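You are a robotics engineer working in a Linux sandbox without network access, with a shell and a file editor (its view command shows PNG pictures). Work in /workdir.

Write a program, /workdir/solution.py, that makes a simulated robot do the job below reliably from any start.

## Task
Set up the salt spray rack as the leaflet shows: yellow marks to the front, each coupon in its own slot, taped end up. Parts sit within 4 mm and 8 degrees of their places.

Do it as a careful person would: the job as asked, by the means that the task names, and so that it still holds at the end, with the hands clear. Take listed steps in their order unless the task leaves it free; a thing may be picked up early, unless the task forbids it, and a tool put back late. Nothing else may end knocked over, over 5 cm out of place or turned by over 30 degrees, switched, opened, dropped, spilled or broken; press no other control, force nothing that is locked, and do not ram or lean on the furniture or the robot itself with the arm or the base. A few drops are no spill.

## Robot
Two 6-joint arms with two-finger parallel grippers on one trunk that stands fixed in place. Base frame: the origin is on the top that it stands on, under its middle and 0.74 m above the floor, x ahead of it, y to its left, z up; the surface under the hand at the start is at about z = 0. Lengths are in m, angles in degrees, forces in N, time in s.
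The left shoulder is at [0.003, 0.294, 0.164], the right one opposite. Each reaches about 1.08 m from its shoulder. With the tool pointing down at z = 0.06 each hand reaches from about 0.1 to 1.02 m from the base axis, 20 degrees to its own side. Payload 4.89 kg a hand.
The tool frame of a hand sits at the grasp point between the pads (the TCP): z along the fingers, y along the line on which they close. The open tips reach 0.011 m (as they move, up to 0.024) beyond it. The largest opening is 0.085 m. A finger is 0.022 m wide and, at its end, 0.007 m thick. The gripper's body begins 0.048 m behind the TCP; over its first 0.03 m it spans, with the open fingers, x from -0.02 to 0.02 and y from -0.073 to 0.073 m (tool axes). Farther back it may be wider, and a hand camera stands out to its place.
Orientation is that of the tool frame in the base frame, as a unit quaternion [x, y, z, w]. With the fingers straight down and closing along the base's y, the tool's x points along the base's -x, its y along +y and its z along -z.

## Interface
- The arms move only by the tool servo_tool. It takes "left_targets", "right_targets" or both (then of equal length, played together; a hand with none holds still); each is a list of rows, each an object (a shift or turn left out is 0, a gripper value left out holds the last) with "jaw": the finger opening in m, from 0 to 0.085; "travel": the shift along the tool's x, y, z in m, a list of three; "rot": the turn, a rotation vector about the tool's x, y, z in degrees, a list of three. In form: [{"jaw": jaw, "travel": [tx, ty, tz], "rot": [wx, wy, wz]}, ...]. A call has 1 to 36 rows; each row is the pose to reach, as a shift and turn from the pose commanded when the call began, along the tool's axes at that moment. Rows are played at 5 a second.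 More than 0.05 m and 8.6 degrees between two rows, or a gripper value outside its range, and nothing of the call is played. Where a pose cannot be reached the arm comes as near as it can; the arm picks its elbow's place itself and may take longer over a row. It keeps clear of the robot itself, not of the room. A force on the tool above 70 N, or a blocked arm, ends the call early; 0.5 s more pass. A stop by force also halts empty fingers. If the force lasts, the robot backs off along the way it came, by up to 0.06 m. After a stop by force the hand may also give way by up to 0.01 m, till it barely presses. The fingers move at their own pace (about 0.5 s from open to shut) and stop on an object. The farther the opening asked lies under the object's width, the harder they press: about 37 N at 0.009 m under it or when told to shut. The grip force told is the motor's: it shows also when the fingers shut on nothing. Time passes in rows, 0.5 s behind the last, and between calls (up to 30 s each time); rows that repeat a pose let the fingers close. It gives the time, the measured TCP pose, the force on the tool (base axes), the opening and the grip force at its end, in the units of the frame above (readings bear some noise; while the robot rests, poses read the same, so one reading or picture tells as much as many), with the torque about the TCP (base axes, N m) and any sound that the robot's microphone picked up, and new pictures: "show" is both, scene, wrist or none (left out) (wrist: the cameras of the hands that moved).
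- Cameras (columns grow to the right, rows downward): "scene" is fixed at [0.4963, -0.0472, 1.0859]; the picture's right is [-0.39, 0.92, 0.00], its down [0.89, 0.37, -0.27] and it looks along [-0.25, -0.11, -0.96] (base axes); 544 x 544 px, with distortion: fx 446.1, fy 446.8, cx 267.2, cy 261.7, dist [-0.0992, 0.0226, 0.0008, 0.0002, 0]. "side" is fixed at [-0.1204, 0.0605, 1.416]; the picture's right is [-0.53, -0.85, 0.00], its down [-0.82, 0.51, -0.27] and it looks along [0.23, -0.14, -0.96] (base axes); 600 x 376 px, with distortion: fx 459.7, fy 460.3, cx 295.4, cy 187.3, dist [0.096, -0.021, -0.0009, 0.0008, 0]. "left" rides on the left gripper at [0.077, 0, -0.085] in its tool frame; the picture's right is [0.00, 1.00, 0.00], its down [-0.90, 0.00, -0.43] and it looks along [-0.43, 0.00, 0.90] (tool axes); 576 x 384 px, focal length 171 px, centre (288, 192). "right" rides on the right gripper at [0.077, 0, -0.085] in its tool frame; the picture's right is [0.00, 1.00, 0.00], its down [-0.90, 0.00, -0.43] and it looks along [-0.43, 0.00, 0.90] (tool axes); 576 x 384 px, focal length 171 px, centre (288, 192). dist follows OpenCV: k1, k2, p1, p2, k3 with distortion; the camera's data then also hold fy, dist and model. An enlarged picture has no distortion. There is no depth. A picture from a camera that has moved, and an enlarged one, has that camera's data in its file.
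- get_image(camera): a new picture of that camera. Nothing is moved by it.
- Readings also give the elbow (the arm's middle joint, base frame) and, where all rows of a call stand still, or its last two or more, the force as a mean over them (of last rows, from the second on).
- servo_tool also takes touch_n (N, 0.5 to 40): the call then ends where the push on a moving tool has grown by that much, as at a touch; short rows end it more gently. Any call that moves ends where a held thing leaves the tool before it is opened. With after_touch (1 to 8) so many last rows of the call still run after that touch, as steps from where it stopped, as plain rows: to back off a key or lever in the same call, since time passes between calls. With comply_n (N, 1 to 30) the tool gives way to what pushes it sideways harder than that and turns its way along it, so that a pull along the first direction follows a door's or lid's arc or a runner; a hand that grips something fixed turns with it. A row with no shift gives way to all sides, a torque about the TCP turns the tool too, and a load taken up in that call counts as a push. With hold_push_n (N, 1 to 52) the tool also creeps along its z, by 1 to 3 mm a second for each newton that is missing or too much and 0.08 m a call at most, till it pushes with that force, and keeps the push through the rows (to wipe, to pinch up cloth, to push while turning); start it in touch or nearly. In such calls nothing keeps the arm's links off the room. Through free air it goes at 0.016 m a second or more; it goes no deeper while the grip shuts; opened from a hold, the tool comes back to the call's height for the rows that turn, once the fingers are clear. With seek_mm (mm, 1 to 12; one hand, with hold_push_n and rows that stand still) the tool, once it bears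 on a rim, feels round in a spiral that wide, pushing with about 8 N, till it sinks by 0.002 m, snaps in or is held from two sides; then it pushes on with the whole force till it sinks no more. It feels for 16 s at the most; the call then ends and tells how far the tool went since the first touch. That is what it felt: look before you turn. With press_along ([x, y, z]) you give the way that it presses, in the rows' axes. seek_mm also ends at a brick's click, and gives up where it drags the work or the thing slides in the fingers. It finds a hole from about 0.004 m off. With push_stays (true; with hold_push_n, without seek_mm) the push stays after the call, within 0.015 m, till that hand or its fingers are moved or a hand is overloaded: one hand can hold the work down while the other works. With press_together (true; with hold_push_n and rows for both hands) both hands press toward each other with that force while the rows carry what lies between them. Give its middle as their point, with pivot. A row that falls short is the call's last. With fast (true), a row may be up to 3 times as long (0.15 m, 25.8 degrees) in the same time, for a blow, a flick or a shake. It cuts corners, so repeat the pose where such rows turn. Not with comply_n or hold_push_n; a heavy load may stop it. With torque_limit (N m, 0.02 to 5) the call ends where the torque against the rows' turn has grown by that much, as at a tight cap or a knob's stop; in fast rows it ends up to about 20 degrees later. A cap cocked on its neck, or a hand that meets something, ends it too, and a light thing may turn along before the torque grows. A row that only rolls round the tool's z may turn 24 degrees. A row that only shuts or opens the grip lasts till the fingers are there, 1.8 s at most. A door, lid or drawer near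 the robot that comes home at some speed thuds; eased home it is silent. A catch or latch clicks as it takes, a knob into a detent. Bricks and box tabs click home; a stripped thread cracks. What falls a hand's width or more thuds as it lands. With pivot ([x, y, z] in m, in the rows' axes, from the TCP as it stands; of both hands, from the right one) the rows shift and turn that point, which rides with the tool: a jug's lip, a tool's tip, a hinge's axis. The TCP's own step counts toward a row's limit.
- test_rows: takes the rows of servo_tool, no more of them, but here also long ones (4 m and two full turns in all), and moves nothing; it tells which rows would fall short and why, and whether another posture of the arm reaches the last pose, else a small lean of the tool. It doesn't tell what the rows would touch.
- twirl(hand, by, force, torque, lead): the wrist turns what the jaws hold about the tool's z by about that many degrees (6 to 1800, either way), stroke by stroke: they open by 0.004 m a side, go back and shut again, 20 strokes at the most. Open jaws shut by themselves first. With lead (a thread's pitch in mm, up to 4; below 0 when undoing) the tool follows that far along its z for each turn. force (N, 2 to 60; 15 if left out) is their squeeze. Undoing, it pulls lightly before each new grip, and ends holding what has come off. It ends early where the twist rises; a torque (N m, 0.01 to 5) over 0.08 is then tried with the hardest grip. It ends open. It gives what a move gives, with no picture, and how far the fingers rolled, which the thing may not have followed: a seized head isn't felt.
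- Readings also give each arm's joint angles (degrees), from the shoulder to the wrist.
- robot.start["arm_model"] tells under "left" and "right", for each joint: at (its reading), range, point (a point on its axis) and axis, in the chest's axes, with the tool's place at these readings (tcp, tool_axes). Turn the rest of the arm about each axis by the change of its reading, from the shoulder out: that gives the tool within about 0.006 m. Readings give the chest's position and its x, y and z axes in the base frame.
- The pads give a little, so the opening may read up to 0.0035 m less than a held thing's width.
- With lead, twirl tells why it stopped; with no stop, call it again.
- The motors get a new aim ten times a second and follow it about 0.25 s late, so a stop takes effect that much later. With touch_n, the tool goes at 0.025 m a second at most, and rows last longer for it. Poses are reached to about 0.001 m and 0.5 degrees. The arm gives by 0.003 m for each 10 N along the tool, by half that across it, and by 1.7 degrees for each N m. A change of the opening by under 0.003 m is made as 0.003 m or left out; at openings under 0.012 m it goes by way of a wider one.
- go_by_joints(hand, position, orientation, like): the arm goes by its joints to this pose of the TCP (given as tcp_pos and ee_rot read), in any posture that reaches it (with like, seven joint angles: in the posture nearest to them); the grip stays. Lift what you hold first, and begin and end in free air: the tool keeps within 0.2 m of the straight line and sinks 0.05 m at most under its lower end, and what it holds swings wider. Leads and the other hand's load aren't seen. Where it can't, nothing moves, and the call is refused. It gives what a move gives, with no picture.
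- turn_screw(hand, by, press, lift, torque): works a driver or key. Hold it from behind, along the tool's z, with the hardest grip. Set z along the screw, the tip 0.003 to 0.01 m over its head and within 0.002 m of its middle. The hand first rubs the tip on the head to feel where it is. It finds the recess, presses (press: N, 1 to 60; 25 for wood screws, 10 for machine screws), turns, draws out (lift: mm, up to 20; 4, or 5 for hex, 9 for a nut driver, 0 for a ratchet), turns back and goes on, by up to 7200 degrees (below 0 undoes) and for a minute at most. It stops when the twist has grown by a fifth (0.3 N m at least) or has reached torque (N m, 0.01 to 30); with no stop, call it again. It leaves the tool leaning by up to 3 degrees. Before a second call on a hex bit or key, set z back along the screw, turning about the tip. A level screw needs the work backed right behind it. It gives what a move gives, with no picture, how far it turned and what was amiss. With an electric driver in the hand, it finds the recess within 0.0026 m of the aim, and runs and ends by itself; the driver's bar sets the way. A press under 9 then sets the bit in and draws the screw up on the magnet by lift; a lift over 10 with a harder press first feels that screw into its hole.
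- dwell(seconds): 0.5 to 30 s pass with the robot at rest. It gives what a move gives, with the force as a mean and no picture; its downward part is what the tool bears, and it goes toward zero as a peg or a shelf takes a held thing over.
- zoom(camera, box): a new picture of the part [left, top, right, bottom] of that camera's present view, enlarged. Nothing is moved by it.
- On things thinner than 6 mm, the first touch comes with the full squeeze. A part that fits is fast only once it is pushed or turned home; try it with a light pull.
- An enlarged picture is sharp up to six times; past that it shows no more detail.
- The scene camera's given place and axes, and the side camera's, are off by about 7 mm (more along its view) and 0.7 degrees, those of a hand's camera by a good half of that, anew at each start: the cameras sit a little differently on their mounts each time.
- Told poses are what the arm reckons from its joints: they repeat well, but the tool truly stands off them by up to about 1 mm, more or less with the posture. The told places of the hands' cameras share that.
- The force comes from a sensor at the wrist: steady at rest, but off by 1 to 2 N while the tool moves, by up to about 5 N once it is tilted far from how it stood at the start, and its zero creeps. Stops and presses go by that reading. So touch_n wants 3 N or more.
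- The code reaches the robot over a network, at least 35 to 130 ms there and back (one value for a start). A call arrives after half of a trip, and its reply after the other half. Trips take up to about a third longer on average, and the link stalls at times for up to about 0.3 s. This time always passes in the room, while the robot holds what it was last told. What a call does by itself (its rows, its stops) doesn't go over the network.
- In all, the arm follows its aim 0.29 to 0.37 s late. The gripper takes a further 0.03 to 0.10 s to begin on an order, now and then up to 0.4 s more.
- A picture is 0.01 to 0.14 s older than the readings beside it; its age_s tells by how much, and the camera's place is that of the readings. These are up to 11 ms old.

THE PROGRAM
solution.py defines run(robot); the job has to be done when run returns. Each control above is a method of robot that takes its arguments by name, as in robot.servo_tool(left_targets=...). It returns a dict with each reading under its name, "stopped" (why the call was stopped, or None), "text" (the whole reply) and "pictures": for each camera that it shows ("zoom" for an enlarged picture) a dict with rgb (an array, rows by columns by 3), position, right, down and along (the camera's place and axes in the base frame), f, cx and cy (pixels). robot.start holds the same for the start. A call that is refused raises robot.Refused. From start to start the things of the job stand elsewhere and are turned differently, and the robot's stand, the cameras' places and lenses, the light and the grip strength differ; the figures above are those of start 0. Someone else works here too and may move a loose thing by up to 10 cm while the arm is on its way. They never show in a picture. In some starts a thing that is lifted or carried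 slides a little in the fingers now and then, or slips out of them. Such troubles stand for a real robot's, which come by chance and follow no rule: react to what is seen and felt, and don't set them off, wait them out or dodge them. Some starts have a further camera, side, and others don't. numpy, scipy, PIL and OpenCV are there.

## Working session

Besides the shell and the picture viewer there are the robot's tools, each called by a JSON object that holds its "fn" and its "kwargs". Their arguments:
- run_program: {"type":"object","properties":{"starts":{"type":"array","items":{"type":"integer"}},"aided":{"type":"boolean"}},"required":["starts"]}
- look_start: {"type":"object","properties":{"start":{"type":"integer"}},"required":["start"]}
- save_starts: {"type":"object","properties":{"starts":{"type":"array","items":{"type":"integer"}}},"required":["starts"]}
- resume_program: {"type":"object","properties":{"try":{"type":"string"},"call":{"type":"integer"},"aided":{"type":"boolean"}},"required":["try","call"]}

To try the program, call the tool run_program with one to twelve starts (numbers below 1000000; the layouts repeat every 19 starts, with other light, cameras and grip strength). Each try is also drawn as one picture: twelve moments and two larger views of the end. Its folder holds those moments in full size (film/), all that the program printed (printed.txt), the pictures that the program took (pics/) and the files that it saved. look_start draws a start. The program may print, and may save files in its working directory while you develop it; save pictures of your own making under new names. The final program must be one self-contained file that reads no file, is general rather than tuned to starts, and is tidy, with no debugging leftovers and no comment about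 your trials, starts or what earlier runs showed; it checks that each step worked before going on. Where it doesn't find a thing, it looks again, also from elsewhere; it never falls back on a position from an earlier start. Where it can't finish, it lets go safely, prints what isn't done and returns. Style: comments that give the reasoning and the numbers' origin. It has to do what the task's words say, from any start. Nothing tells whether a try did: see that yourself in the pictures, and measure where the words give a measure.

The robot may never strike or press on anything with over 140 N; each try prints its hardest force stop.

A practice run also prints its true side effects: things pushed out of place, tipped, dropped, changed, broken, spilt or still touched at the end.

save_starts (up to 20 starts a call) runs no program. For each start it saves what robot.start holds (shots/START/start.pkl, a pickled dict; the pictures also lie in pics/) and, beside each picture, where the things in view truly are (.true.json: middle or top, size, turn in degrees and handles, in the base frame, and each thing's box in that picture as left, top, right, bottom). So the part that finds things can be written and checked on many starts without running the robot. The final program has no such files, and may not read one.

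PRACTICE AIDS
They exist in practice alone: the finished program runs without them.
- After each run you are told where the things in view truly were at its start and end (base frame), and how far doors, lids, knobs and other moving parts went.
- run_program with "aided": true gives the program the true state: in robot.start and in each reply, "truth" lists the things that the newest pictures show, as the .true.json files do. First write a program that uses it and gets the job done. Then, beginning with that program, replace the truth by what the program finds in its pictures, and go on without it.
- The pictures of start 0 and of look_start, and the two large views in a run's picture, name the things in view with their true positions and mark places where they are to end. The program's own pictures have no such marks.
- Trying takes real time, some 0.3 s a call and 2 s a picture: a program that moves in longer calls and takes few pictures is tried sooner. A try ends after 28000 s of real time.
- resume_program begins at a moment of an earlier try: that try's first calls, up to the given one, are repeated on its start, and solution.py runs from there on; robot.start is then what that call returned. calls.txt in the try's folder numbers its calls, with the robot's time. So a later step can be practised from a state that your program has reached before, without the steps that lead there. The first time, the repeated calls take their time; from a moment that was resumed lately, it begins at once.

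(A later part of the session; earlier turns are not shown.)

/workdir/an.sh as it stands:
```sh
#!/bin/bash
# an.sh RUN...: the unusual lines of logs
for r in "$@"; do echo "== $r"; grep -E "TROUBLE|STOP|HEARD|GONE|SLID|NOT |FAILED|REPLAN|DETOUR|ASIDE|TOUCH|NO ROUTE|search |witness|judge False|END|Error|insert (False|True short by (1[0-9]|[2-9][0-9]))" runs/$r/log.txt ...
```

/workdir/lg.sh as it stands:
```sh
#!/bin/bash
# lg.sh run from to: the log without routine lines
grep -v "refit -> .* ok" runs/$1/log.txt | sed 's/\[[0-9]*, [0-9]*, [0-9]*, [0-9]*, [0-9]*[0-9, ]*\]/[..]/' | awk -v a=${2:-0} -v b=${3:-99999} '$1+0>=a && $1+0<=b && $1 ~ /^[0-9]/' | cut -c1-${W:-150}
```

{"fn": "run_program", "kwargs": {"starts": [3808,3811,3817,3818,3819,3820,3821,3822,3823,3824], "aided": true}}

```text
start 3808: the program ran to its end; ended at 1209 s after 686 calls; force stops 0; side effects: none; picture: runs/028_start3808/film.png
truly, at the start (base frame, m): salt rack base middle [0.208, 0.186, 0.017], turned -16.0 degrees; brass test coupon middle [0.295, 0.442, 0.042], turned -93.0 degrees; black test coupon middle [0.232, 0.528, 0.042], turned -93.0 degrees; red test coupon middle [0.29, 0.36, 0.042], turned -93.0 degrees; green test coupon middle [0.222, 0.364, 0.042], turned -93.0 degrees; nickel test coupon middle [0.3, 0.524, 0.042], turned -93.0 degrees; purple test coupon middle [0.227, 0.446, 0.042], turned -93.0 degrees; slotted comb middle [0.209, -0.037, 0.013], turned 173.0 degrees; fog collector middle [0.317, -0.043, 0.038], turned 5.0 degrees; fog funnel middle [0.057, -0.192, 0.036], turned -138.0 degrees; slotted comb middle [0.526, -0.153, 0.013], turned -39.0 degrees; fog collector middle [0.468, 0.147, 0.038], turned 110.0 degrees; fog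 funnel middle [0.399, -0.058, 0.036], turned 164.0 degrees; leaflet middle [0.613, 0.15, 0.133], turned -87.0 degrees; coupon stand middle [0.261, 0.444, 0.01], turned -93.0 degrees; funnel rest middle [0.41, -0.16, 0.017], turned -90.0 degrees
truly, at the end (base frame, m): salt rack base middle [0.208, 0.186, 0.017], turned -16.0 degrees; brass test coupon middle [0.161, 0.179, 0.058], turned -16.0 degrees; black test coupon middle [0.168, 0.208, 0.058], turned -16.0 degrees; red test coupon middle [0.177, 0.237, 0.058], turned -16.0 degrees; green test coupon middle [0.244, 0.155, 0.058], turned 164.0 degrees; nickel test coupon middle [0.253, 0.183, 0.058], turned -16.0 degrees; purple test coupon middle [0.261, 0.212, 0.058], turned 164.0 degrees; slotted comb middle [0.25, 0.173, 0.031], turned -16.0 degrees; fog collector middle [0.088, 0.221, 0.056], turned 33.0 degrees; fog funnel middle [0.328, 0.152, 0.103], turned 134.0 degrees; slotted comb middle [0.166, 0.198, 0.031], turned -16.0 degrees; fog collector middle [0.328, 0.152, 0.056], turned 126.0 degrees; fog funnel middle [0.088, 0.22, 0.103], turned -152.0 degrees
Trouble: injected.
Trouble: injected.
Trouble: injected.
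The rack is set up.

start 3811: the program ran to its end; ended at 1296 s after 704 calls; force stops 0; side effects: none; picture: runs/028_start3811/film.png
truly, at the start (base frame, m): salt rack base middle [0.267, -0.067, 0.017], turned -91.0 degrees; brass test coupon middle [0.392, 0.273, 0.042], turned -75.0 degrees; black test coupon middle [0.304, 0.334, 0.042], turned -75.0 degrees; red test coupon middle [0.413, 0.194, 0.042], turned -75.0 degrees; green test coupon middle [0.348, 0.176, 0.042], turned -75.0 degrees; nickel test coupon middle [0.37, 0.352, 0.042], turned -75.0 degrees; purple test coupon middle [0.326, 0.255, 0.042], turned -75.0 degrees; slotted comb middle [0.067, -0.177, 0.013], turned 174.0 degrees; fog collector middle [0.425, -0.232, 0.038], turned 124.0 degrees; fog funnel middle [0.422, 0.016, 0.036], turned 100.0 degrees; slotted comb middle [0.329, -0.547, 0.013], turned 112.0 degrees; fog collector middle [0.208, -0.442, 0.038], turned 92.0 degrees; fog funnel middle [0.554, -0.33, 0.036], turned 170.0 degrees; leaflet middle [0.591, -0.01, 0.133], turned -93.0 degrees; coupon stand middle [0.359, 0.264, 0.01], turned -75.0 degrees; funnel rest middle [0.41, -0.36, 0.017], turned -90.0 degrees
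truly, at the end (base frame, m): salt rack base middle [0.267, -0.067, 0.017], turned -91.0 degrees; brass test coupon middle [0.248, -0.022, 0.058], turned -91.0 degrees; black test coupon middle [0.278, -0.023, 0.058], turned -91.0 degrees; red test coupon middle [0.308, -0.023, 0.058], turned 89.0 degrees; green test coupon middle [0.247, -0.111, 0.058], turned -91.0 degrees; nickel test coupon middle [0.277, -0.112, 0.058], turned -91.0 degrees; purple test coupon middle [0.307, -0.112, 0.058], turned -91.0 degrees; slotted comb middle [0.267, -0.112, 0.031], turned -91.0 degrees; fog collector middle [0.265, -0.192, 0.056], turned 123.0 degrees; fog funnel middle [0.269, 0.058, 0.103], turned 100.0 degrees; slotted comb middle [0.267, -0.023, 0.031], turned -91.0 degrees; fog collector middle [0.269, 0.057, 0.056], turned -28.0 degrees; fog funnel middle [0.265, -0.192, 0.103], turned -175.0 degrees; coupon stand middle [0.359, 0.264, 0.01], turned -75.0 degrees; funnel rest middle [0.41, -0.36, 0.017], turned -90.0 degrees
Trouble: injected.
Trouble: injected.
Trouble: injected.
Trouble: injected.
The rack is set up.

start 3817: the program ran to its end; ended at 1749 s after 793 calls; force stops 0; side effects: none; picture: runs/028_start3817/film.png
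truly, at the start (base frame, m): salt rack base middle [0.171, 0.245, 0.017], turned 5.0 degrees; brass test coupon middle [0.426, 0.477, 0.042], turned -114.0 degrees; black test coupon middle [0.398, 0.579, 0.042], turned -114.0 degrees; red test coupon middle [0.393, 0.402, 0.042], turned -114.0 degrees; green test coupon middle [0.331, 0.429, 0.042], turned -114.0 degrees; nickel test coupon middle [0.46, 0.551, 0.042], turned -114.0 degrees; purple test coupon middle [0.364, 0.504, 0.042], turned -114.0 degrees; slotted comb middle [0.287, -0.24, 0.013], turned -101.0 degrees; fog collector middle [0.259, -0.01, 0.038], turned -143.0 degrees; fog funnel middle [0.137, 0.074, 0.036], turned -53.0 degrees; slotted comb middle [0.019, -0.116, 0.013], turned 135.0 degrees; fog collector middle [0.272, -0.114, 0.038], turned 41.0 degrees; fog funnel middle [0.315, 0.074, 0.036], turned 10.0 degrees; coupon stand middle [0.395, 0.49, 0.01], turned -114.0 degrees; leaflet middle [0.6, 0.037, 0.133], turned -88.0 degrees; funnel rest middle [0.41, -0.16, 0.017], turned -90.0 degrees
truly, at the end (base frame, m): salt rack base middle [0.171, 0.245, 0.017], turned 5.0 degrees; brass test coupon middle [0.365, 0.504, 0.042], turned -114.0 degrees; black test coupon middle [0.126, 0.251, 0.058], turned 5.0 degrees; red test coupon middle [0.122, 0.281, 0.058], turned 5.0 degrees; green test coupon middle [0.331, 0.429, 0.042], turned -114.0 degrees; nickel test coupon middle [0.465, 0.488, 0.014], turned -109.0 degrees; purple test coupon middle [0.211, 0.289, 0.058], turned -175.0 degrees; slotted comb middle [0.215, 0.248, 0.031], turned 5.0 degrees; fog collector middle [0.259, -0.01, 0.038], turned -143.0 degrees; fog funnel middle [0.137, 0.074, 0.036], turned -53.0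 degrees; slotted comb middle [0.127, 0.241, 0.031], turned 5.0 degrees; fog collector middle [0.272, -0.114, 0.038], turned 41.0 degrees; fog funnel middle [0.315, 0.074, 0.036], turned 10.0 degrees
Trouble: the fingers met something on their way to the comb.
Trouble: injected.
Trouble: injected.
Trouble: there is no nickel that can be taken.
Trouble: there is no nickel that can be taken.
Trouble: there is no nickel that can be taken.
Trouble: there is no nickel that can be taken.
Trouble: there is no nickel that can be taken.
Trouble: there is no nickel that can be taken.
Trouble: there is no nickel that can be taken.
Trouble: there is no nickel that can be taken.
Trouble: there is no nickel that can be taken.
Trouble: there is no nickel that can be taken.
Trouble: there is no nickel that can be taken.
Trouble: there is no nickel that can be taken.
Trouble: there is no nickel that can be taken.
Not in place: nickel, brass, green, collector, collector, funnel, funnel.

start 3818: the program ran to its end; ended at 916 s after 511 calls; force stops 0; side effects: none; picture: runs/028_start3818/film.png
truly, at the start (base frame, m): salt rack base middle [0.311, 0.083, 0.017], turned -91.0 degrees; brass test coupon middle [0.333, 0.449, 0.042], turned -65.0 degrees; black test coupon middle [0.236, 0.495, 0.042], turned -65.0 degrees; red test coupon middle [0.368, 0.375, 0.042], turned -65.0 degrees; green test coupon middle [0.306, 0.346, 0.042], turned -65.0 degrees; nickel test coupon middle [0.298, 0.524, 0.042], turned -65.0 degrees; purple test coupon middle [0.271, 0.421, 0.042], turned -65.0 degrees; slotted comb middle [0.131, 0.065, 0.013], turned 59.0 degrees; fog collector middle [0.256, -0.357, 0.038], turned 111.0 degrees; fog funnel middle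 [0.548, -0.259, 0.036], turned 30.0 degrees; slotted comb middle [0.174, -0.147, 0.013], turned -125.0 degrees; fog collector middle [0.324, -0.317, 0.038], turned 65.0 degrees; fog funnel middle [0.47, -0.083, 0.036], turned 173.0 degrees; funnel rest middle [0.41, -0.21, 0.017], turned -90.0 degrees; leaflet middle [0.58, 0.202, 0.133], turned -104.0 degrees; coupon stand middle [0.302, 0.435, 0.01], turned -65.0 degrees
truly, at the end (base frame, m): salt rack base middle [0.311, 0.083, 0.017], turned -91.0 degrees; brass test coupon middle [0.292, 0.127, 0.058], turned -91.0 degrees; black test coupon middle [0.322, 0.126, 0.058], turned 89.0 degrees; red test coupon middle [0.352, 0.126, 0.058], turned -91.0 degrees; green test coupon middle [0.29, 0.039, 0.058], turned -91.0 degrees; nickel test coupon middle [0.32, 0.039, 0.058], turned -91.0 degrees; purple test coupon middle [0.35, 0.039, 0.058], turned -91.0 degrees; slotted comb middle [0.312, 0.127, 0.031], turned -91.0 degrees; fog collector middle [0.313, 0.208, 0.056], turned 170.0 degrees; fog funnel middle [0.309, -0.042, 0.103], turned 60.0 degrees; slotted comb middle [0.31, 0.039, 0.031], turned -91.0 degrees; fog collector middle [0.308, -0.042, 0.056], turned 109.0 degrees; fog funnel middle [0.313, 0.209, 0.103], turned -127.0 degrees
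Trouble: injected.
The rack is set up.

start 3819: the program ran to its end; ended at 3472 s after 2302 calls; force stops 0; side effects: none; picture: runs/028_start3819/film.png
truly, at the start (base frame, m): salt rack base middle [0.234, -0.136, 0.017], turned -88.0 degrees; brass test coupon middle [0.189, 0.184, 0.042], turned -54.0 degrees; black test coupon middle [0.086, 0.21, 0.042], turned -54.0 degrees; red test coupon middle [0.237, 0.118, 0.042], turned -54.0 degrees; green test coupon middle [0.182, 0.078, 0.042], turned -54.0 degrees; nickel test coupon middle [0.141, 0.25, 0.042], turned -54.0 degrees; purple test coupon middle [0.134, 0.144, 0.042], turned -54.0 degrees; slotted comb middle [0.26, -0.638, 0.013], turned -72.0 degrees; fog collector middle [0.502, -0.52, 0.038], turned -63.0 degrees; fog funnel middle [0.383, -0.165, 0.036], turned 0.0 degrees; slotted comb middle [0.001, -0.135, 0.013], turned -27.0 degrees; fog collector middle [0.24, -0.415, 0.038], turned 141.0 degrees; leaflet middle [0.567, -0.088, 0.133], turned -90.0 degrees; funnel rest middle [0.36, -0.41, 0.017], turned -90.0 degrees
truly, at the end (base frame, m): salt rack base middle [0.234, -0.136, 0.017], turned -88.0 degrees; brass test coupon middle [0.189, 0.184, 0.042], turned -54.0 degrees; black test coupon middle [0.237, 0.117, 0.042], turned -54.0 degrees; red test coupon middle [0.272, -0.091, 0.058], turned -88.0 degrees; green test coupon middle [0.184, 0.079, 0.041], turned -54.0 degrees; nickel test coupon middle [0.229, -0.132, 0.046], turned -69.0 degrees; purple test coupon middle [0.276, -0.178, 0.058], turned -88.0 degrees; slotted comb middle [0.235, -0.18, 0.031], turned -88.0 degrees; fog collector middle [0.502, -0.52, 0.038], turned -63.0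 degrees; fog funnel middle [0.383, -0.165, 0.036], turned 0.0 degrees; slotted comb middle [0.232, -0.093, 0.031], turned -88.0 degrees; fog collector middle [0.24, -0.415, 0.038], turned 141.0 degrees; fog funnel middle [0.114, -0.297, 0.036], turned -5.0 degrees; funnel rest middle [0.36, -0.41, 0.017], turned -90.0 degrees; leaflet middle [0.567, -0.088, 0.133], turned -90.0 degrees
Trouble: injected.
Trouble: injected.
Trouble: injected.
Trouble: the black does not go in.
Trouble: the black does not go in.
Trouble: the black does not go in.
Trouble: the black does not go in.
Trouble: the black does not go in.
Trouble: the black does not go in.
Trouble: the black does not go in.
Trouble: the black does not go in.
Trouble: the black does not go in.
Trouble: the black does not go in.
Not in place: black, nickel, brass, green, collector, collector, funnel, funnel.

start 3820: the program ran to its end; ended at 1124 s after 614 calls; force stops 0; side effects: none; picture: runs/028_start3820/film.png
truly, at the start (base frame, m): salt rack base middle [0.21, 0.181, 0.017], turned 165.0 degrees; brass test coupon middle [0.36, 0.491, 0.042], turned -92.0 degrees; black test coupon middle [0.295, 0.576, 0.042], turned -92.0 degrees; red test coupon middle [0.356, 0.409, 0.042], turned -92.0 degrees; green test coupon middle [0.288, 0.412, 0.042], turned -92.0 degrees; nickel test coupon middle [0.363, 0.573, 0.042], turned -92.0 degrees; purple test coupon middle [0.292, 0.494, 0.042], turned -92.0 degrees; slotted comb middle [0.448, -0.018, 0.013], turned -99.0 degrees; fog collector middle [0.594, -0.08, 0.038], turned 175.0 degrees; fog funnel middle [0.287, 0.005, 0.036], turned 89.0 degrees; slotted comb middle [0.164, -0.036, 0.013], turned 50.0 degrees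; fog collector middle [0.127, -0.172, 0.038], turned 166.0 degrees; fog funnel middle [0.195, -0.283, 0.036], turned 76.0 degrees; leaflet middle [0.566, 0.255, 0.133], turned -95.0 degrees; funnel rest middle [0.41, -0.16, 0.017], turned -90.0 degrees; coupon stand middle [0.326, 0.492, 0.01], turned -92.0 degrees
truly, at the end (base frame, m): salt rack base middle [0.21, 0.181, 0.017], turned 165.0 degrees; brass test coupon middle [0.259, 0.189, 0.058], turned -15.0 degrees; black test coupon middle [0.25, 0.16, 0.058], turned -15.0 degrees; red test coupon middle [0.244, 0.131, 0.058], turned 165.0 degrees; green test coupon middle [0.173, 0.211, 0.058], turned -15.0 degrees; nickel test coupon middle [0.165, 0.182, 0.058], turned 165.0 degrees; purple test coupon middle [0.157, 0.153, 0.058], turned 165.0 degrees; slotted comb middle [0.253, 0.17, 0.031], turned 165.0 degrees; fog collector middle [0.331, 0.15, 0.056], turned -156.0 degrees; fog funnel middle [0.331, 0.151, 0.103], turned 104.0 degrees; slotted comb middle [0.168, 0.193, 0.031], turned 165.0 degrees; fog collector middle [0.089, 0.212, 0.056], turned 166.0 degrees; fog funnel middle [0.089, 0.212, 0.103], turned -157.0 degrees
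Trouble: injected.
Trouble: injected.
Trouble: injected.
The rack is set up.

start 3821: the program ran to its end; ended at 1073 s after 581 calls; force stops 0; side effects: none; picture: runs/028_start3821/film.png
truly, at the start (base frame, m): salt rack base middle [0.315, 0.004, 0.017], turned -101.0 degrees; brass test coupon middle [0.175, 0.208, 0.042], turned -90.0 degrees; black test coupon middle [0.107, 0.29, 0.042], turned -90.0 degrees; red test coupon middle [0.174, 0.126, 0.042], turned -90.0 degrees; green test coupon middle [0.106, 0.126, 0.042], turned -90.0 degrees; nickel test coupon middle [0.175, 0.29, 0.042], turned -90.0 degrees; purple test coupon middle [0.107, 0.208, 0.042], turned -90.0 degrees; slotted comb middle [0.108, -0.092, 0.013], turned -47.0 degrees; fog collector middle [0.315, -0.482, 0.038], turned -43.0 degrees; fog funnel middle [0.252, -0.285, 0.036], turned 166.0 degrees; slotted comb middle [0.13, -0.279, 0.013], turned -141.0 degrees; fog collector middle [0.523, -0.262, 0.038], turned 70.0 degrees; fog funnel middle [0.456, -0.408, 0.036], turned 35.0 degrees; leaflet middle [0.549, 0.081, 0.133], turned -94.0 degrees; funnel rest middle [0.36, -0.31, 0.017], turned -90.0 degrees
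truly, at the end (base frame, m): salt rack base middle [0.315, 0.004, 0.017], turned -101.0 degrees; brass test coupon middle [0.304, 0.052, 0.058], turned 79.0 degrees; black test coupon middle [0.333, 0.046, 0.058], turned 79.0 degrees; red test coupon middle [0.363, 0.04, 0.058], turned -101.0 degrees; green test coupon middle [0.288, -0.035, 0.058], turned -101.0 degrees; nickel test coupon middle [0.317, -0.04, 0.058], turned 79.0 degrees; purple test coupon middle [0.347, -0.046, 0.058], turned -101.0 degrees; slotted comb middle [0.307, -0.038, 0.031], turned -101.0 degrees; fog collector middle [0.339, 0.128, 0.056], turned 66.0 degrees; fog funnel middle [0.292, -0.119, 0.103], turned 166.0 degrees; slotted comb middle [0.323, 0.048, 0.031], turned -101.0 degrees; fog collector middle [0.291, -0.119, 0.056], turned 104.0 degrees; fog funnel middle [0.339, 0.127, 0.103], turned 94.0 degrees
Trouble: injected.
Trouble: injected.
The rack is set up.

start 3822: the program ran to its end; ended at 1736 s after 906 calls; force stops 0; side effects: none; picture: runs/028_start3822/film.png
truly, at the start (base frame, m): salt rack base middle [0.282, 0.061, 0.017], turned -86.0 degrees; brass test coupon middle [0.304, 0.381, 0.042], turned -93.0 degrees; black test coupon middle [0.241, 0.467, 0.042], turned -93.0 degrees; red test coupon middle [0.3, 0.3, 0.042], turned -93.0 degrees; green test coupon middle [0.232, 0.303, 0.042], turned -93.0 degrees; nickel test coupon middle [0.309, 0.463, 0.042], turned -93.0 degrees; purple test coupon middle [0.236, 0.385, 0.042], turned -93.0 degrees; slotted comb middle [0.422, -0.117, 0.013], turned -2.0 degrees; fog collector middle [0.247, -0.185, 0.038], turned -85.0 degrees; fog funnel middle [0.184, -0.26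, 0.036], turned 3.0 degrees; slotted comb middle [0.4, -0.425, 0.013], turned 68.0 degrees; fog collector middle [0.298, -0.148, 0.038], turned 175.0 degrees; fog funnel middle [0.427, 0.094, 0.036], turned 2.0 degrees; leaflet middle [0.595, 0.068, 0.133], turned -90.0 degrees; funnel rest middle [0.41, -0.26, 0.017], turned -90.0 degrees; coupon stand middle [0.27, 0.383, 0.01], turned -93.0 degrees
truly, at the end (base frame, m): salt rack base middle [0.282, 0.061, 0.017], turned -86.0 degrees; brass test coupon middle [0.259, 0.104, 0.058], turned -86.0 degrees; black test coupon middle [0.289, 0.105, 0.058], turned 94.0 degrees; red test coupon middle [0.319, 0.108, 0.058], turned -86.0 degrees; green test coupon middle [0.266, 0.016, 0.058], turned -86.0 degrees; nickel test coupon middle [0.295, 0.018, 0.058], turned -86.0 degrees; purple test coupon middle [0.325, 0.019, 0.058], turned 94.0 degrees; slotted comb middle [0.285, 0.017, 0.031], turned -86.0 degrees; fog collector middle [0.29, -0.064, 0.056], turned -58.0 degrees; fog funnel middle [0.274, 0.185, 0.103], turned 48.0 degrees; slotted comb middle [0.279, 0.105, 0.031], turned -86.0 degrees; fog collector middle [0.274, 0.185, 0.056], turned 90.0 degrees; fog funnel middle [0.291, -0.064, 0.103], turned -28.0 degrees
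Trouble: injected.
Trouble: the comb has slipped out.
Trouble: injected.
Trouble: injected.
Trouble: injected.
Trouble: injected.
Trouble: injected.
Trouble: the brass has slipped out.
Trouble: injected.
The rack is set up.

start 3823: the program ran to its end; ended at 1568 s after 809 calls; force stops 0; side effects: none; picture: runs/028_start3823/film.png
truly, at the start (base frame, m): salt rack base middle [0.285, 0.154, 0.017], turned -89.0 degrees; brass test coupon middle [0.363, 0.48, 0.042], turned -112.0 degrees; black test coupon middle [0.331, 0.581, 0.042], turned -112.0 degrees; red test coupon middle [0.332, 0.404, 0.042], turned -112.0 degrees; green test coupon middle [0.269, 0.429, 0.042], turned -112.0 degrees; nickel test coupon middle [0.394, 0.556, 0.042], turned -112.0 degrees; purple test coupon middle [0.3, 0.505, 0.042], turned -112.0 degrees; slotted comb middle [0.461, -0.336, 0.013], turned -108.0 degrees; fog collector middle [0.301, -0.043, 0.038], turned 164.0 degrees; fog funnel middle [0.033, -0.165, 0.036], turned 105.0 degrees; slotted comb middle [0.17, -0.124, 0.013], turned -147.0 degrees; fog collector middle [0.138, 0.093, 0.038], turned 13.0 degrees; fog funnel middle [0.449, -0.012, 0.036], turned 121.0 degrees; coupon stand middle [0.331, 0.492, 0.01], turned -112.0 degrees; leaflet middle [0.618, 0.111, 0.133], turned -92.0 degrees; funnel rest middle [0.41, -0.16, 0.017], turned -90.0 degrees
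truly, at the end (base frame, m): salt rack base middle [0.285, 0.154, 0.017], turned -89.0 degrees; brass test coupon middle [0.264, 0.198, 0.058], turned -89.0 degrees; black test coupon middle [0.294, 0.199, 0.058], turned 91.0 degrees; red test coupon middle [0.324, 0.198, 0.058], turned -89.0 degrees; green test coupon middle [0.266, 0.11, 0.058], turned -89.0 degrees; nickel test coupon middle [0.296, 0.11, 0.058], turned 91.0 degrees; purple test coupon middle [0.326, 0.111, 0.058], turned 91.0 degrees; slotted comb middle [0.284, 0.198, 0.031], turned -89.0 degrees; fog collector middle [0.287, 0.029, 0.056], turned 165.0 degrees; fog funnel middle [0.283, 0.279, 0.103], turned 30.0 degrees; slotted comb middle [0.286, 0.11, 0.031], turned -89.0 degrees; fog collector middle [0.283, 0.28, 0.056], turned -25.0 degrees; fog funnel middle [0.287, 0.029, 0.103], turned 136.0 degrees
Trouble: injected.
Trouble: injected.
Trouble: the purple does not fit in as it is held.
Trouble: the jaws did not shut on the purple as they should.
Trouble: injected.
Trouble: injected.
Trouble: injected.
The rack is set up.

start 3824: the program ran to its end; ended at 1082 s after 611 calls; force stops 0; side effects: none; picture: runs/028_start3824/film.png
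truly, at the start (base frame, m): salt rack base middle [0.264, 0.008, 0.017], turned -90.0 degrees; brass test coupon middle [0.285, 0.329, 0.042], turned -106.0 degrees; black test coupon middle [0.242, 0.427, 0.042], turned -106.0 degrees; red test coupon middle [0.263, 0.25, 0.042], turned -106.0 degrees; green test coupon middle [0.197, 0.269, 0.042], turned -106.0 degrees; nickel test coupon middle [0.307, 0.408, 0.042], turned -106.0 degrees; purple test coupon middle [0.22, 0.348, 0.042], turned -106.0 degrees; slotted comb middle [0.135, -0.028, 0.013], turned -12.0 degrees; fog collector middle [0.414, -0.485, 0.038], turned -130.0 degrees; fog funnel middle [0.428, 0.084, 0.036], turned -141.0 degrees; slotted comb middle [0.298, -0.349, 0.013], turned -95.0 degrees; fog collector middle [0.208, -0.516, 0.038], turned 129.0 degrees; fog funnel middle [0.395, -0.057, 0.036], turned 33.0 degrees; leaflet middle [0.594, 0.074, 0.133], turned -89.0 degrees; funnel rest middle [0.41, -0.31, 0.017], turned -90.0 degrees
truly, at the end (base frame, m): salt rack base middle [0.264, 0.008, 0.017], turned -90.0 degrees; brass test coupon middle [0.244, 0.052, 0.058], turned -90.0 degrees; black test coupon middle [0.274, 0.052, 0.058], turned -90.0 degrees; red test coupon middle [0.304, 0.051, 0.058], turned -90.0 degrees; green test coupon middle [0.245, -0.037, 0.058], turned -90.0 degrees; nickel test coupon middle [0.275, -0.037, 0.058], turned -90.0 degrees; purple test coupon middle [0.305, -0.037, 0.058], turned -90.0 degrees; slotted comb middle [0.264, 0.052, 0.031], turned -90.0 degrees; fog collector middle [0.265, 0.133, 0.056], turned -15.0 degrees; fog funnel middle [0.265, 0.133, 0.103], turned -156.0 degrees; slotted comb middle [0.264, -0.037, 0.031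], turned -90.0 degrees; fog collector middle [0.264, -0.117, 0.056], turned 53.0 degrees; fog funnel middle [0.264, -0.117, 0.103], turned 18.0 degrees
Trouble: injected.
Trouble: injected.
Trouble: injected.
Trouble: there is no collector that can be taken.
The rack is set up.
```

```bash
cd /workdir; grep -c "Not in place" o1.txt; wc -l o1.txt; ps aux | grep fake.py | head -2; ./lg.sh 028_start3819 | grep -n "INJECT" ; ./lg.sh 028_start3819 | awk '/INJECT/{c++} c>=2' | head -120 | cut -c1-170
```

```text
0
120 o1.txt
agent    14080  0.0  0.0   4320  2672 ?        S    22:56   0:00 grep fake.py
45: 437.3  INJECT drop purple [159, 90, 133] tilt 4 yaw 121 ERR [ 1.3  0.4 -1.1] true tilt 3 yaw -59
69: 565.9  INJECT drop black [207, -23, 94] tilt 15 yaw 100 ERR [ 1.2  0.5 -1.6] true tilt 15 yaw -80
117: 922.0  INJECT drop nickel [234, -135, 98] tilt 18 yaw 96 ERR [-1.   0.3 -0.4] true tilt 18 yaw -84
 565.9  INJECT drop black [207, -23, 94] tilt 15 yaw 100 ERR [ 1.2  0.5 -1.6] true tilt 15 yaw -80
 567.2  TROUBLE injected
 567.2  recover call 285
 571.4  search black call 287
 589.8   find -> black False 0.12 [81, 82, 83]  
 704.6   find -> black True 0.26 [..] [-107, -731, 46] tilt 66 yaw -46 ERR [-327.  -716.7   10. ] true tilt 90 yaw -74 [5s]
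 704.6   inspect black
 723.2    GONE ['black'] [100, 101]
 723.2    find -> black False 0.06 [100, 101]  
 723.2   inspect -> False [-107, -731, 46] tilt 66 yaw -46 ERR [-327.  -716.7   10. ] true tilt 90 yaw -74 
 723.2   find -> black True 0.15 [..] [242, -91, 51] tilt 30 yaw -87 ERR [ 21.5 -76.6  14.6] true tilt 90 yaw -74 [4s]
 723.2   inspect black
 743.5    GONE ['black'] [102, 103, 104]
 743.5    find -> black True 0.29 [102, 103, 104] [209, -26, 33] tilt 112 yaw -53 ERR [-10.7 -12.4  -2.7] true tilt 90 yaw -74 
 743.5    refit -> black FAILED 0.16 [102, 103, 104] [209, -26, 33] tilt 68 yaw 127 ERR [-10.7 -12.4  -2.7] true tilt 90 yaw -74 
 743.5   inspect -> False [209, -26, 33] tilt 68 yaw 127 ERR [-10.7 -12.4  -2.7] true tilt 90 yaw -74 [3s]
 743.5   find -> black True 0.15 [..] [45, 16, 38] tilt 0 yaw 106 ERR [-174.6   29.7    1.6] true tilt 90 yaw -74 [4s]
 743.5   inspect black
 765.5    GONE ['black'] [105, 106, 107]
 765.5    find -> black True 0.16 [105, 106, 107] [29, 24, 46] tilt 40 yaw 146 ERR [-191.1   38.4    9.8] true tilt 90 yaw -74 
 765.5    refit -> black FAILED 0.16 [105, 106, 107] [29, 24, 46] tilt 40 yaw 146 ERR [-191.1   38.4    9.8] true tilt 90 yaw -74 
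 765.5   inspect -> False [29, 24, 46] tilt 40 yaw 146 ERR [-191.1   38.4    9.8] true tilt 90 yaw -74 [2s]
 765.5  search -> False [207, -23, 37] tilt 15 yaw 100 ERR [-12.8  -9.5   1. ] true tilt 90 yaw -74 [24s]
 765.5  pick nickel right cost 1.3 g8 w50 lean 0/20  call 363
 787.3   GONE ['green'] [108]
 787.3  pick -> REPLAN 
 787.3  search black call 372
 787.3   drive -> NO ROUTE left [59.8 -0.2 50.2 50.1 89.8 49.2] [60.   0.  25.  25.  90.  49.2] [3s]
 787.3   drive -> NO ROUTE left [59.8 -0.2 50.2 50.1 89.8 49.2] [45.   0.  25.  25.  90.  49.2] [3s]
 814.9   find -> black True 0.24 [110, 111, 112] [185, 79, 42] tilt 5 yaw 126 ERR [-35.2  93.1   6. ] true tilt 90 yaw -74 
 814.9   inspect black
 833.7    find -> black True 0.29 [113, 114, 115] [185, 80, 42] tilt 4 yaw 126 ERR [-34.7  93.8   6. ] true tilt 90 yaw -74 
 833.7    refit -> black FAILED 0.24 [113, 114, 115] [185, 80, 42] tilt 4 yaw 126 ERR [-34.7  93.8   6. ] true tilt 90 yaw -74 
 833.7   inspect -> False [185, 80, 42] tilt 4 yaw 126 ERR [-34.7  93.8   6. ] true tilt 90 yaw -74 
 833.7   find -> black True 0.24 [110, 111, 112] [223, -24, 37] tilt 83 yaw -119 ERR [  3.1 -10.4   0.8] true tilt 90 yaw -74 
 833.7   inspect black
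 853.4    GONE ['black'] [116, 117, 118]
 853.4    find -> black True 0.54 [116, 117, 118] [220, -14, 36] tilt 90 yaw 106 ERR [ 0.   0.  -0.3] true tilt 90 yaw -74 
 853.4   inspect -> True [220, -14, 36] tilt 90 yaw 106 ERR [ 0.   0.  -0.3] true tilt 90 yaw -74 [2s]
 853.4  search -> True [220, -14, 36] tilt 90 yaw 106 ERR [ 0.   0.  -0.3] true tilt 90 yaw -74 [12s]
 853.4  search green call 396
 875.2   find -> green True 0.65 [119, 120, 121] [185, 79, 42] tilt 4 yaw 126 ERR [1.  0.2 0.1] true tilt 5 yaw -54 
 875.2   inspect green
 891.2    find -> green True 0.77 [122, 123, 124] [185, 79, 42] tilt 4 yaw -54 ERR [ 0.9  0.5 -0.1] true tilt 5 yaw -54 
 891.2   inspect -> True [185, 79, 42] tilt 4 yaw -54 ERR [ 0.9  0.5 -0.1] true tilt 5 yaw -54 [2s]
 891.2  search -> True [185, 79, 42] tilt 4 yaw -54 ERR [ 0.9  0.5 -0.1] true tilt 5 yaw -54 [4s]
 891.2  pick nickel right cost 1.1 g9 w50 lean 11/10  call 413
 914.0   held 0.59 [128]  [-1.   0.1  1.7] [-0.1  1.1 -0.1]  [-0.6 -0.4 -1. ] true tilt 0 yaw -54
 922.0  INJECT drop nickel [234, -135, 98] tilt 18 yaw 96 ERR [-1.   0.3 -0.4] true tilt 18 yaw -84
 923.2  TROUBLE injected
 923.2  recover call 433
 927.5  search nickel call 435
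 938.6   find -> nickel True 0.28 [129, 130, 131] [335, -345, 43] tilt 42 yaw 17 ERR [ 102.8 -215.4   -2.9] true tilt 90 yaw -70 
 938.6   inspect nickel
 959.7    GONE ['nickel'] [132, 133, 134]
 959.7    find -> nickel False 0.42 [132, 133, 134]  
 959.7   inspect -> False [335, -345, 43] tilt 42 yaw 17 ERR [ 102.8 -215.4   -2.9] true tilt 90 yaw -70 
 959.7   find -> nickel True 0.31 [129, 130, 131] [135, 148, 45] tilt 9 yaw 129 ERR [-97.  277.7  -1.3] true tilt 90 yaw -70 
 959.7   inspect nickel
 975.0    GONE ['nickel'] [135, 136, 137]
 975.0    find -> nickel True 0.15 [135, 136, 137] [167, 186, 32] tilt 115 yaw 122 ERR [-64.7 315.6 -13.7] true tilt 90 yaw -70 
 975.0    refit -> nickel FAILED 0.13 [135, 136, 137] [167, 186, 32] tilt 65 yaw -58 ERR [-64.7 315.6 -13.7] true tilt 90 yaw -70 
 975.0   inspect -> False [167, 186, 32] tilt 65 yaw -58 ERR [-64.7 315.6 -13.7] true tilt 90 yaw -70 
 975.0   find -> nickel True 0.54 [129, 130, 131] [376, -370, 2] tilt 90 yaw 89 ERR [ 143.7 -239.7  -44.2] true tilt 90 yaw -70 
 975.0   inspect nickel
 998.6    GONE ['nickel'] [138, 139, 140]
 998.6    find -> nickel True 0.26 [138, 139, 140] [378, -439, 42] tilt 24 yaw -86 ERR [ 146.  -309.5   -3.6] true tilt 90 yaw -70 
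 998.6   inspect -> True [378, -438, 43] tilt 22 yaw -90 ERR [ 145.8 -308.1   -3.1] true tilt 90 yaw -70 
 998.6  search -> True [378, -438, 43] tilt 22 yaw -90 ERR [ 145.8 -308.1   -3.1] true tilt 90 yaw -70 [11s]
 998.6  pick nickel left cost 0.9 g8 w50 lean 22/20  call 463
1012.1   GONE ['nickel'] [141]
1012.1   refit -> nickel FAILED 0.00 [142] [378, -438, 43] tilt 22 yaw -90 ERR [ 145.8 -308.1   -3.1] true tilt 90 yaw -70 
1012.1  pick -> REPLAN 
1012.1  search nickel call 468
1027.0   find -> nickel True 0.40 [143, 144, 145] [279, -258, 19] tilt 94 yaw 3 ERR [  46.7 -128.3  -27.2] true tilt 90 yaw -70 
1027.0   inspect nickel
1046.0    GONE ['nickel'] [146, 147, 148]
1046.0    find -> nickel True 0.17 [146, 147, 148] [279, -257, 20] tilt 87 yaw 3 ERR [  47.4 -127.   -25.7] true tilt 90 yaw -70 
1046.0    refit -> nickel FAILED 0.23 [146, 147, 148] [279, -257, 20] tilt 87 yaw 3 ERR [  47.4 -127.   -25.7] true tilt 90 yaw -70 
1046.0   inspect -> False [279, -257, 20] tilt 87 yaw 3 ERR [  47.4 -127.   -25.7] true tilt 90 yaw -70 
1046.0   find -> nickel True 0.30 [143, 144, 145] [376, -440, 54] tilt 16 yaw -90 ERR [ 143.8 -310.     7.9] true tilt 90 yaw -70 
1046.0   inspect nickel
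1069.5    GONE ['nickel'] [149, 150, 151]
1069.5    find -> nickel True 0.20 [149, 150, 151] [387, -424, 42] tilt 57 yaw -63 ERR [ 155.3 -293.7   -4.3] true tilt 90 yaw -70 
1069.5    refit -> nickel FAILED 0.19 [149, 150, 151] [387, -424, 42] tilt 57 yaw -63 ERR [ 155.3 -293.7   -4.3] true tilt 90 yaw -70 
1069.5   inspect -> False [387, -424, 42] tilt 57 yaw -63 ERR [ 155.3 -293.7   -4.3] true tilt 90 yaw -70 
1069.5   find -> nickel True 0.37 [143, 144, 145] [269, -274, 41] tilt 125 yaw 5 ERR [  37.  -144.    -5.1] true tilt 90 yaw -70 
1069.5   inspect nickel
1086.1    GONE ['nickel'] [152, 153, 154]
1086.1    find -> nickel True 0.14 [152, 153, 154] [325, -338, 55] tilt 128 yaw -121 ERR [  92.6 -207.9    9.2] true tilt 90 yaw -70 
1086.1    refit -> nickel FAILED 0.12 [152, 153, 154] [325, -338, 55] tilt 128 yaw 59 ERR [  92.6 -207.9    9.2] true tilt 90 yaw -70 
1086.1   inspect -> False [325, -338, 55] tilt 128 yaw 59 ERR [  92.6 -207.9    9.2] true tilt 90 yaw -70 
1171.6   find -> nickel True 0.45 [..] [364, -447, 33] tilt 55 yaw -179 ERR [ 132.2 -317.1  -12.7] true tilt 90 yaw -70 [7s]
1171.6   inspect nickel
1193.5    GONE ['nickel'] [171, 172, 173]
1193.5    find -> nickel False 0.38 [171, 172, 173]  
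1193.5   inspect -> False [364, -447, 33] tilt 55 yaw -179 ERR [ 132.2 -317.1  -12.7] true tilt 90 yaw -70 
1193.5   find -> nickel True 0.41 [..] [134, 142, 36] tilt 4 yaw 126 ERR [-97.6 272.3 -10.5] true tilt 90 yaw -70 [6s]
1193.5   inspect nickel
1230.6    GONE ['nickel'] [174, 175, 176]
1230.6    find -> nickel False 0.05 [174, 175, 176]  
1230.6   inspect -> False [134, 142, 36] tilt 4 yaw 126 ERR [-97.6 272.3 -10.5] true tilt 90 yaw -70 
1230.6   find -> nickel True 0.53 [..] [358, -435, -6] tilt 85 yaw 177 ERR [ 126.5 -305.4  -51.7] true tilt 90 yaw -70 [6s]
1230.6   inspect nickel
1262.1    GONE ['nickel'] [177, 178, 179]
1262.1    find -> nickel True 0.30 [177, 178, 179] [341, -488, 83] tilt 111 yaw 28 ERR [ 108.7 -358.1   36.7] true tilt 90 yaw -70 
1262.1   inspect -> True [335, -494, 92] tilt 115 yaw 34 ERR [ 103.2 -363.9   46.1] true tilt 90 yaw -70 [2s]
1262.1  search -> True [335, -494, 92] tilt 115 yaw 34 ERR [ 103.2 -363.9   46.1] true tilt 90 yaw -70 [36s]
1262.1  detour -> nickel 14.1 [16s]
1262.1  pick black left cost 4.1 g22 w50 lean 60/10  call 572
1308.2   held 0.24 [183]  [-0.3  0.1  0.9] [-0.2  0.5  0. ]  [ 0.4 -0.3 -0.6] true tilt 90 yaw -74
1308.2  put black  call 590
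1317.6   held 0.75 [184]  [-0.2 -0.4  0.5] [0.1 0.  0. ]  [ 1.4 -0.1 -1. ] true tilt 20 yaw -88
1322.1   held 0.74 [186]  [0. 0. 0.] [ 0. -0.  0.]  [ 1.8 -0.4 -1. ] true tilt 20 yaw -87
1327.4   insert True short by 30.9 call 603
1327.4   held 0.71 [187]  [-0. -0. -0.] [0. 0. 0.]  [ 1.3 -0.6 -1.1] true tilt 20 yaw -87
1336.0   post_witness -> True [0.4, -0.18, 0.21] 
1336.0   anchor comb 0.16 [ 0.5 -0.3  0.9]
1336.0   held 0.75 [189, 190]  [ 0.8  0.3 -1.1] [-0.3 -0.1 -0.3]  [ 0.4 -0.2  0.5] true tilt 20 yaw -87
1340.3   anchor comb 0.17 [ 0.3 -0.2  0.6]
```

```bash
cd /workdir; ./lg.sh 028_start3817 | awk '/INJECT/{c++} c>=2' | head -40 | cut -c1-170; ./an.sh 028_start3817 | head -20
```

```text
 858.1  INJECT drop nickel [405, 502, 83] tilt 4 yaw 90 ERR [-0.7  1.3  0.8] true tilt 5 yaw -91
 859.6  TROUBLE injected
 859.6  recover call 414
 864.0  search nickel call 416
 884.0   find -> nickel True 0.48 [117, 118, 119] [416, 498, 41] tilt 160 yaw -93 ERR [-1.  -0.4  0.9] true tilt 20 yaw -93 
 884.0   inspect nickel
 903.5    find -> nickel True 0.46 [120, 121, 122] [416, 498, 40] tilt 160 yaw -93 ERR [-0.7 -0.   0.3] true tilt 20 yaw -93 
 903.5   inspect -> True [416, 498, 40] tilt 20 yaw 87 ERR [-0.7 -0.1  0.4] true tilt 20 yaw -93 [2s]
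 903.5  search -> True [416, 498, 40] tilt 20 yaw 87 ERR [-0.7 -0.1  0.4] true tilt 20 yaw -93 [5s]
 903.5  detour -> nickel None 
 903.5  inspect nickel
 920.7   find -> nickel True 0.60 [123, 124, 125] [416, 498, 40] tilt 20 yaw 87 ERR [-0.5  0.3 -0.2] true tilt 20 yaw -93 
 920.7  inspect -> True [416, 498, 40] tilt 20 yaw 87 ERR [-0.5  0.3 -0.2] true tilt 20 yaw -93 [2s]
 920.7  shove -> SHOVE nickel None 
 920.7  pick brass right cost 12.0 g480 w3 lean 30/30 DETOUR call 438
 927.9   refit -> brass FAILED 0.27 [127] [426, 477, 42] tilt 0 yaw 66 ERR [-3.3  1.5  0.6] true tilt 5 yaw -114 
 927.9  pick -> REPLAN 
 927.9  TROUBLE there is no nickel that can be taken
 927.9  recover call 442
 932.8  search nickel call 444
 952.1   find -> nickel True 0.48 [128, 129, 130] [416, 498, 40] tilt 20 yaw 87 ERR [-1.  -0.4  0.5] true tilt 20 yaw -93 [2s]
 952.1   inspect nickel
 977.8    find -> nickel True 0.50 [131, 132, 133] [416, 498, 40] tilt 20 yaw 87 ERR [-0.8 -0.1  0.3] true tilt 20 yaw -93 
 977.8   inspect -> True [416, 498, 40] tilt 20 yaw 87 ERR [-0.8 -0.1  0.3] true tilt 20 yaw -93 [2s]
 977.8  search -> True [416, 498, 40] tilt 20 yaw 87 ERR [-0.8 -0.1  0.3] true tilt 20 yaw -93 [5s]
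 977.8  search brass call 461
 992.9   find -> brass True 0.52 [134, 135, 136] [428, 475, 42] tilt 6 yaw 66 ERR [-0.5  0.2  1.2] true tilt 5 yaw -114 
 992.9   inspect brass
1010.7    find -> brass True 0.70 [137, 138, 139] [429, 475, 42] tilt 5 yaw 66 ERR [-0.2  0.2  1. ] true tilt 5 yaw -114 
1010.7   inspect -> True [429, 475, 42] tilt 5 yaw 66 ERR [-0.2  0.2  1. ] true tilt 5 yaw -114 
1010.7  search -> True [429, 475, 42] tilt 5 yaw 66 ERR [-0.2  0.2  1. ] true tilt 5 yaw -114 [3s]
1010.7  detour -> nickel None 
1010.7  inspect nickel
1025.5   find -> nickel True 0.54 [140, 141, 142] [416, 498, 41] tilt 20 yaw 87 ERR [-1.1 -0.3  0.8] true tilt 20 yaw -93 
1025.5  inspect -> True [416, 498, 41] tilt 20 yaw 87 ERR [-1.1 -0.3  0.8] true tilt 20 yaw -93 [2s]
1025.5  shove -> SHOVE nickel None 
1025.5  pick brass right cost 12.6 g480 w3 lean 31/30 DETOUR call 480
1051.4   held 0.53 [146]  [ 0.2 -0.3 -0.1] [-0.1  0.2  0.5]  [-0.4  0.3  0.5] true tilt 5 yaw -114
1051.4  put brass ASIDE call 495
1057.1   held 0.36 [147]  [ 0. -0. -0.] [0. 0. 0.]  [-0.1  0.3  0.7] true tilt 0 yaw -114
== 028_start3817
 139.8 drive -> NO ROUTE right [ 0.2 -20.1 95. 75. 90.1 -114.6] [ 0. -20. 70. 50. 90. -114.6] 
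 139.8 drive -> NO ROUTE right [ 0.2 -20.1 95. 75. 90.1 -114.6] [ -30. -40. 90. 50. 90. -114.6] 
 287.4 TOUCH True short by 12.4 call 101
 287.4 TROUBLE the fingers met something on their way to the comb
 292.2 search comb call 103
 329.9 search -> True [285, -306, 13] tilt 0 yaw -101 ERR [0. 0.4 0.5] true tilt 0 yaw -101 [4s]
 483.5 held 0.72 [60] SLID [ 1.6 -0.3 4.7] [-0.1 0.2 0.1] [-0.6 0.8 -1. ] true tilt 19 yaw -175
 499.7 pick black left cost 10.5 g5 w50 lean 30/30 DETOUR call 215
 525.0 put black ASIDE call 228
 604.7 TROUBLE injected
 609.1 search red call 270
 631.1 search -> True [204, 331, 12] tilt 90 yaw -85 ERR [-0.8 -0.1 0.1] true tilt 90 yaw 95 [4s]
 631.1 pick red right cost 26.7 g406 w75 lean 5/30 DETOUR call 283
 663.5 put red ASIDE call 300
 685.9 insert True short by 12.9 call 313
 808.8 drive -> NO ROUTE left [ 60. -20.3 70.2 50.2 89.9 -18.1] [100.1 -20.5 121.6 75.9 121.1 29.1] 
 808.8 drive -> NO ROUTE left [ 60. -20.3 70.2 50.2 89.9 -18.1] [ 97.3 -25.8 103.3 61.2 112.4 127.5] 
 808.8 post_witness -> False [0.07, 0.13, 0.57] 
 859.6 TROUBLE injected
```

```bash
cd /workdir; export OMP_NUM_THREADS=1; cat see.py | head -40; python3 see.py 028_start3819 129 130 131 143 144 145
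```

```text
# see.py run id id ...: draws logged views with the things as the program had them at the next view
from vd import *
def load(r): return pickle.load(open(f'/workdir/runs/{r}/log.pkl','rb'))
def view(l):
    p=dict(l['pic'],rgb=rgb(l));c=Camera(p);c.error,c.gain=l['cam'];c.joint_errors=l.get('je',np.zeros(5));return mkview(l,{l['hand']:c})
def scene(l):
    S=Scene();S.table=l["table"];S.stand.kind=STAND
    for t,(T,k) in zip(S.things,l['things']): t.T,t.known=T,k
    return S
if __name__=='__main__':
    L=load(sys.argv[1]);ims=[]
    for a in sys.argv[2:]:
        i=int(a.rstrip('r'));v=view(L[i]);S=scene(L[i])
        im=draw(v,[] if a.endswith('r') else [(t.look,t.T) for t in S.things if t.T is not None],S.hiding(None));cv2.putText(im,a,(5,20),0,.7,(255,255,255),2);ims.append(im)
    mont(ims,'v/a.png',min(3,len(ims)))
```

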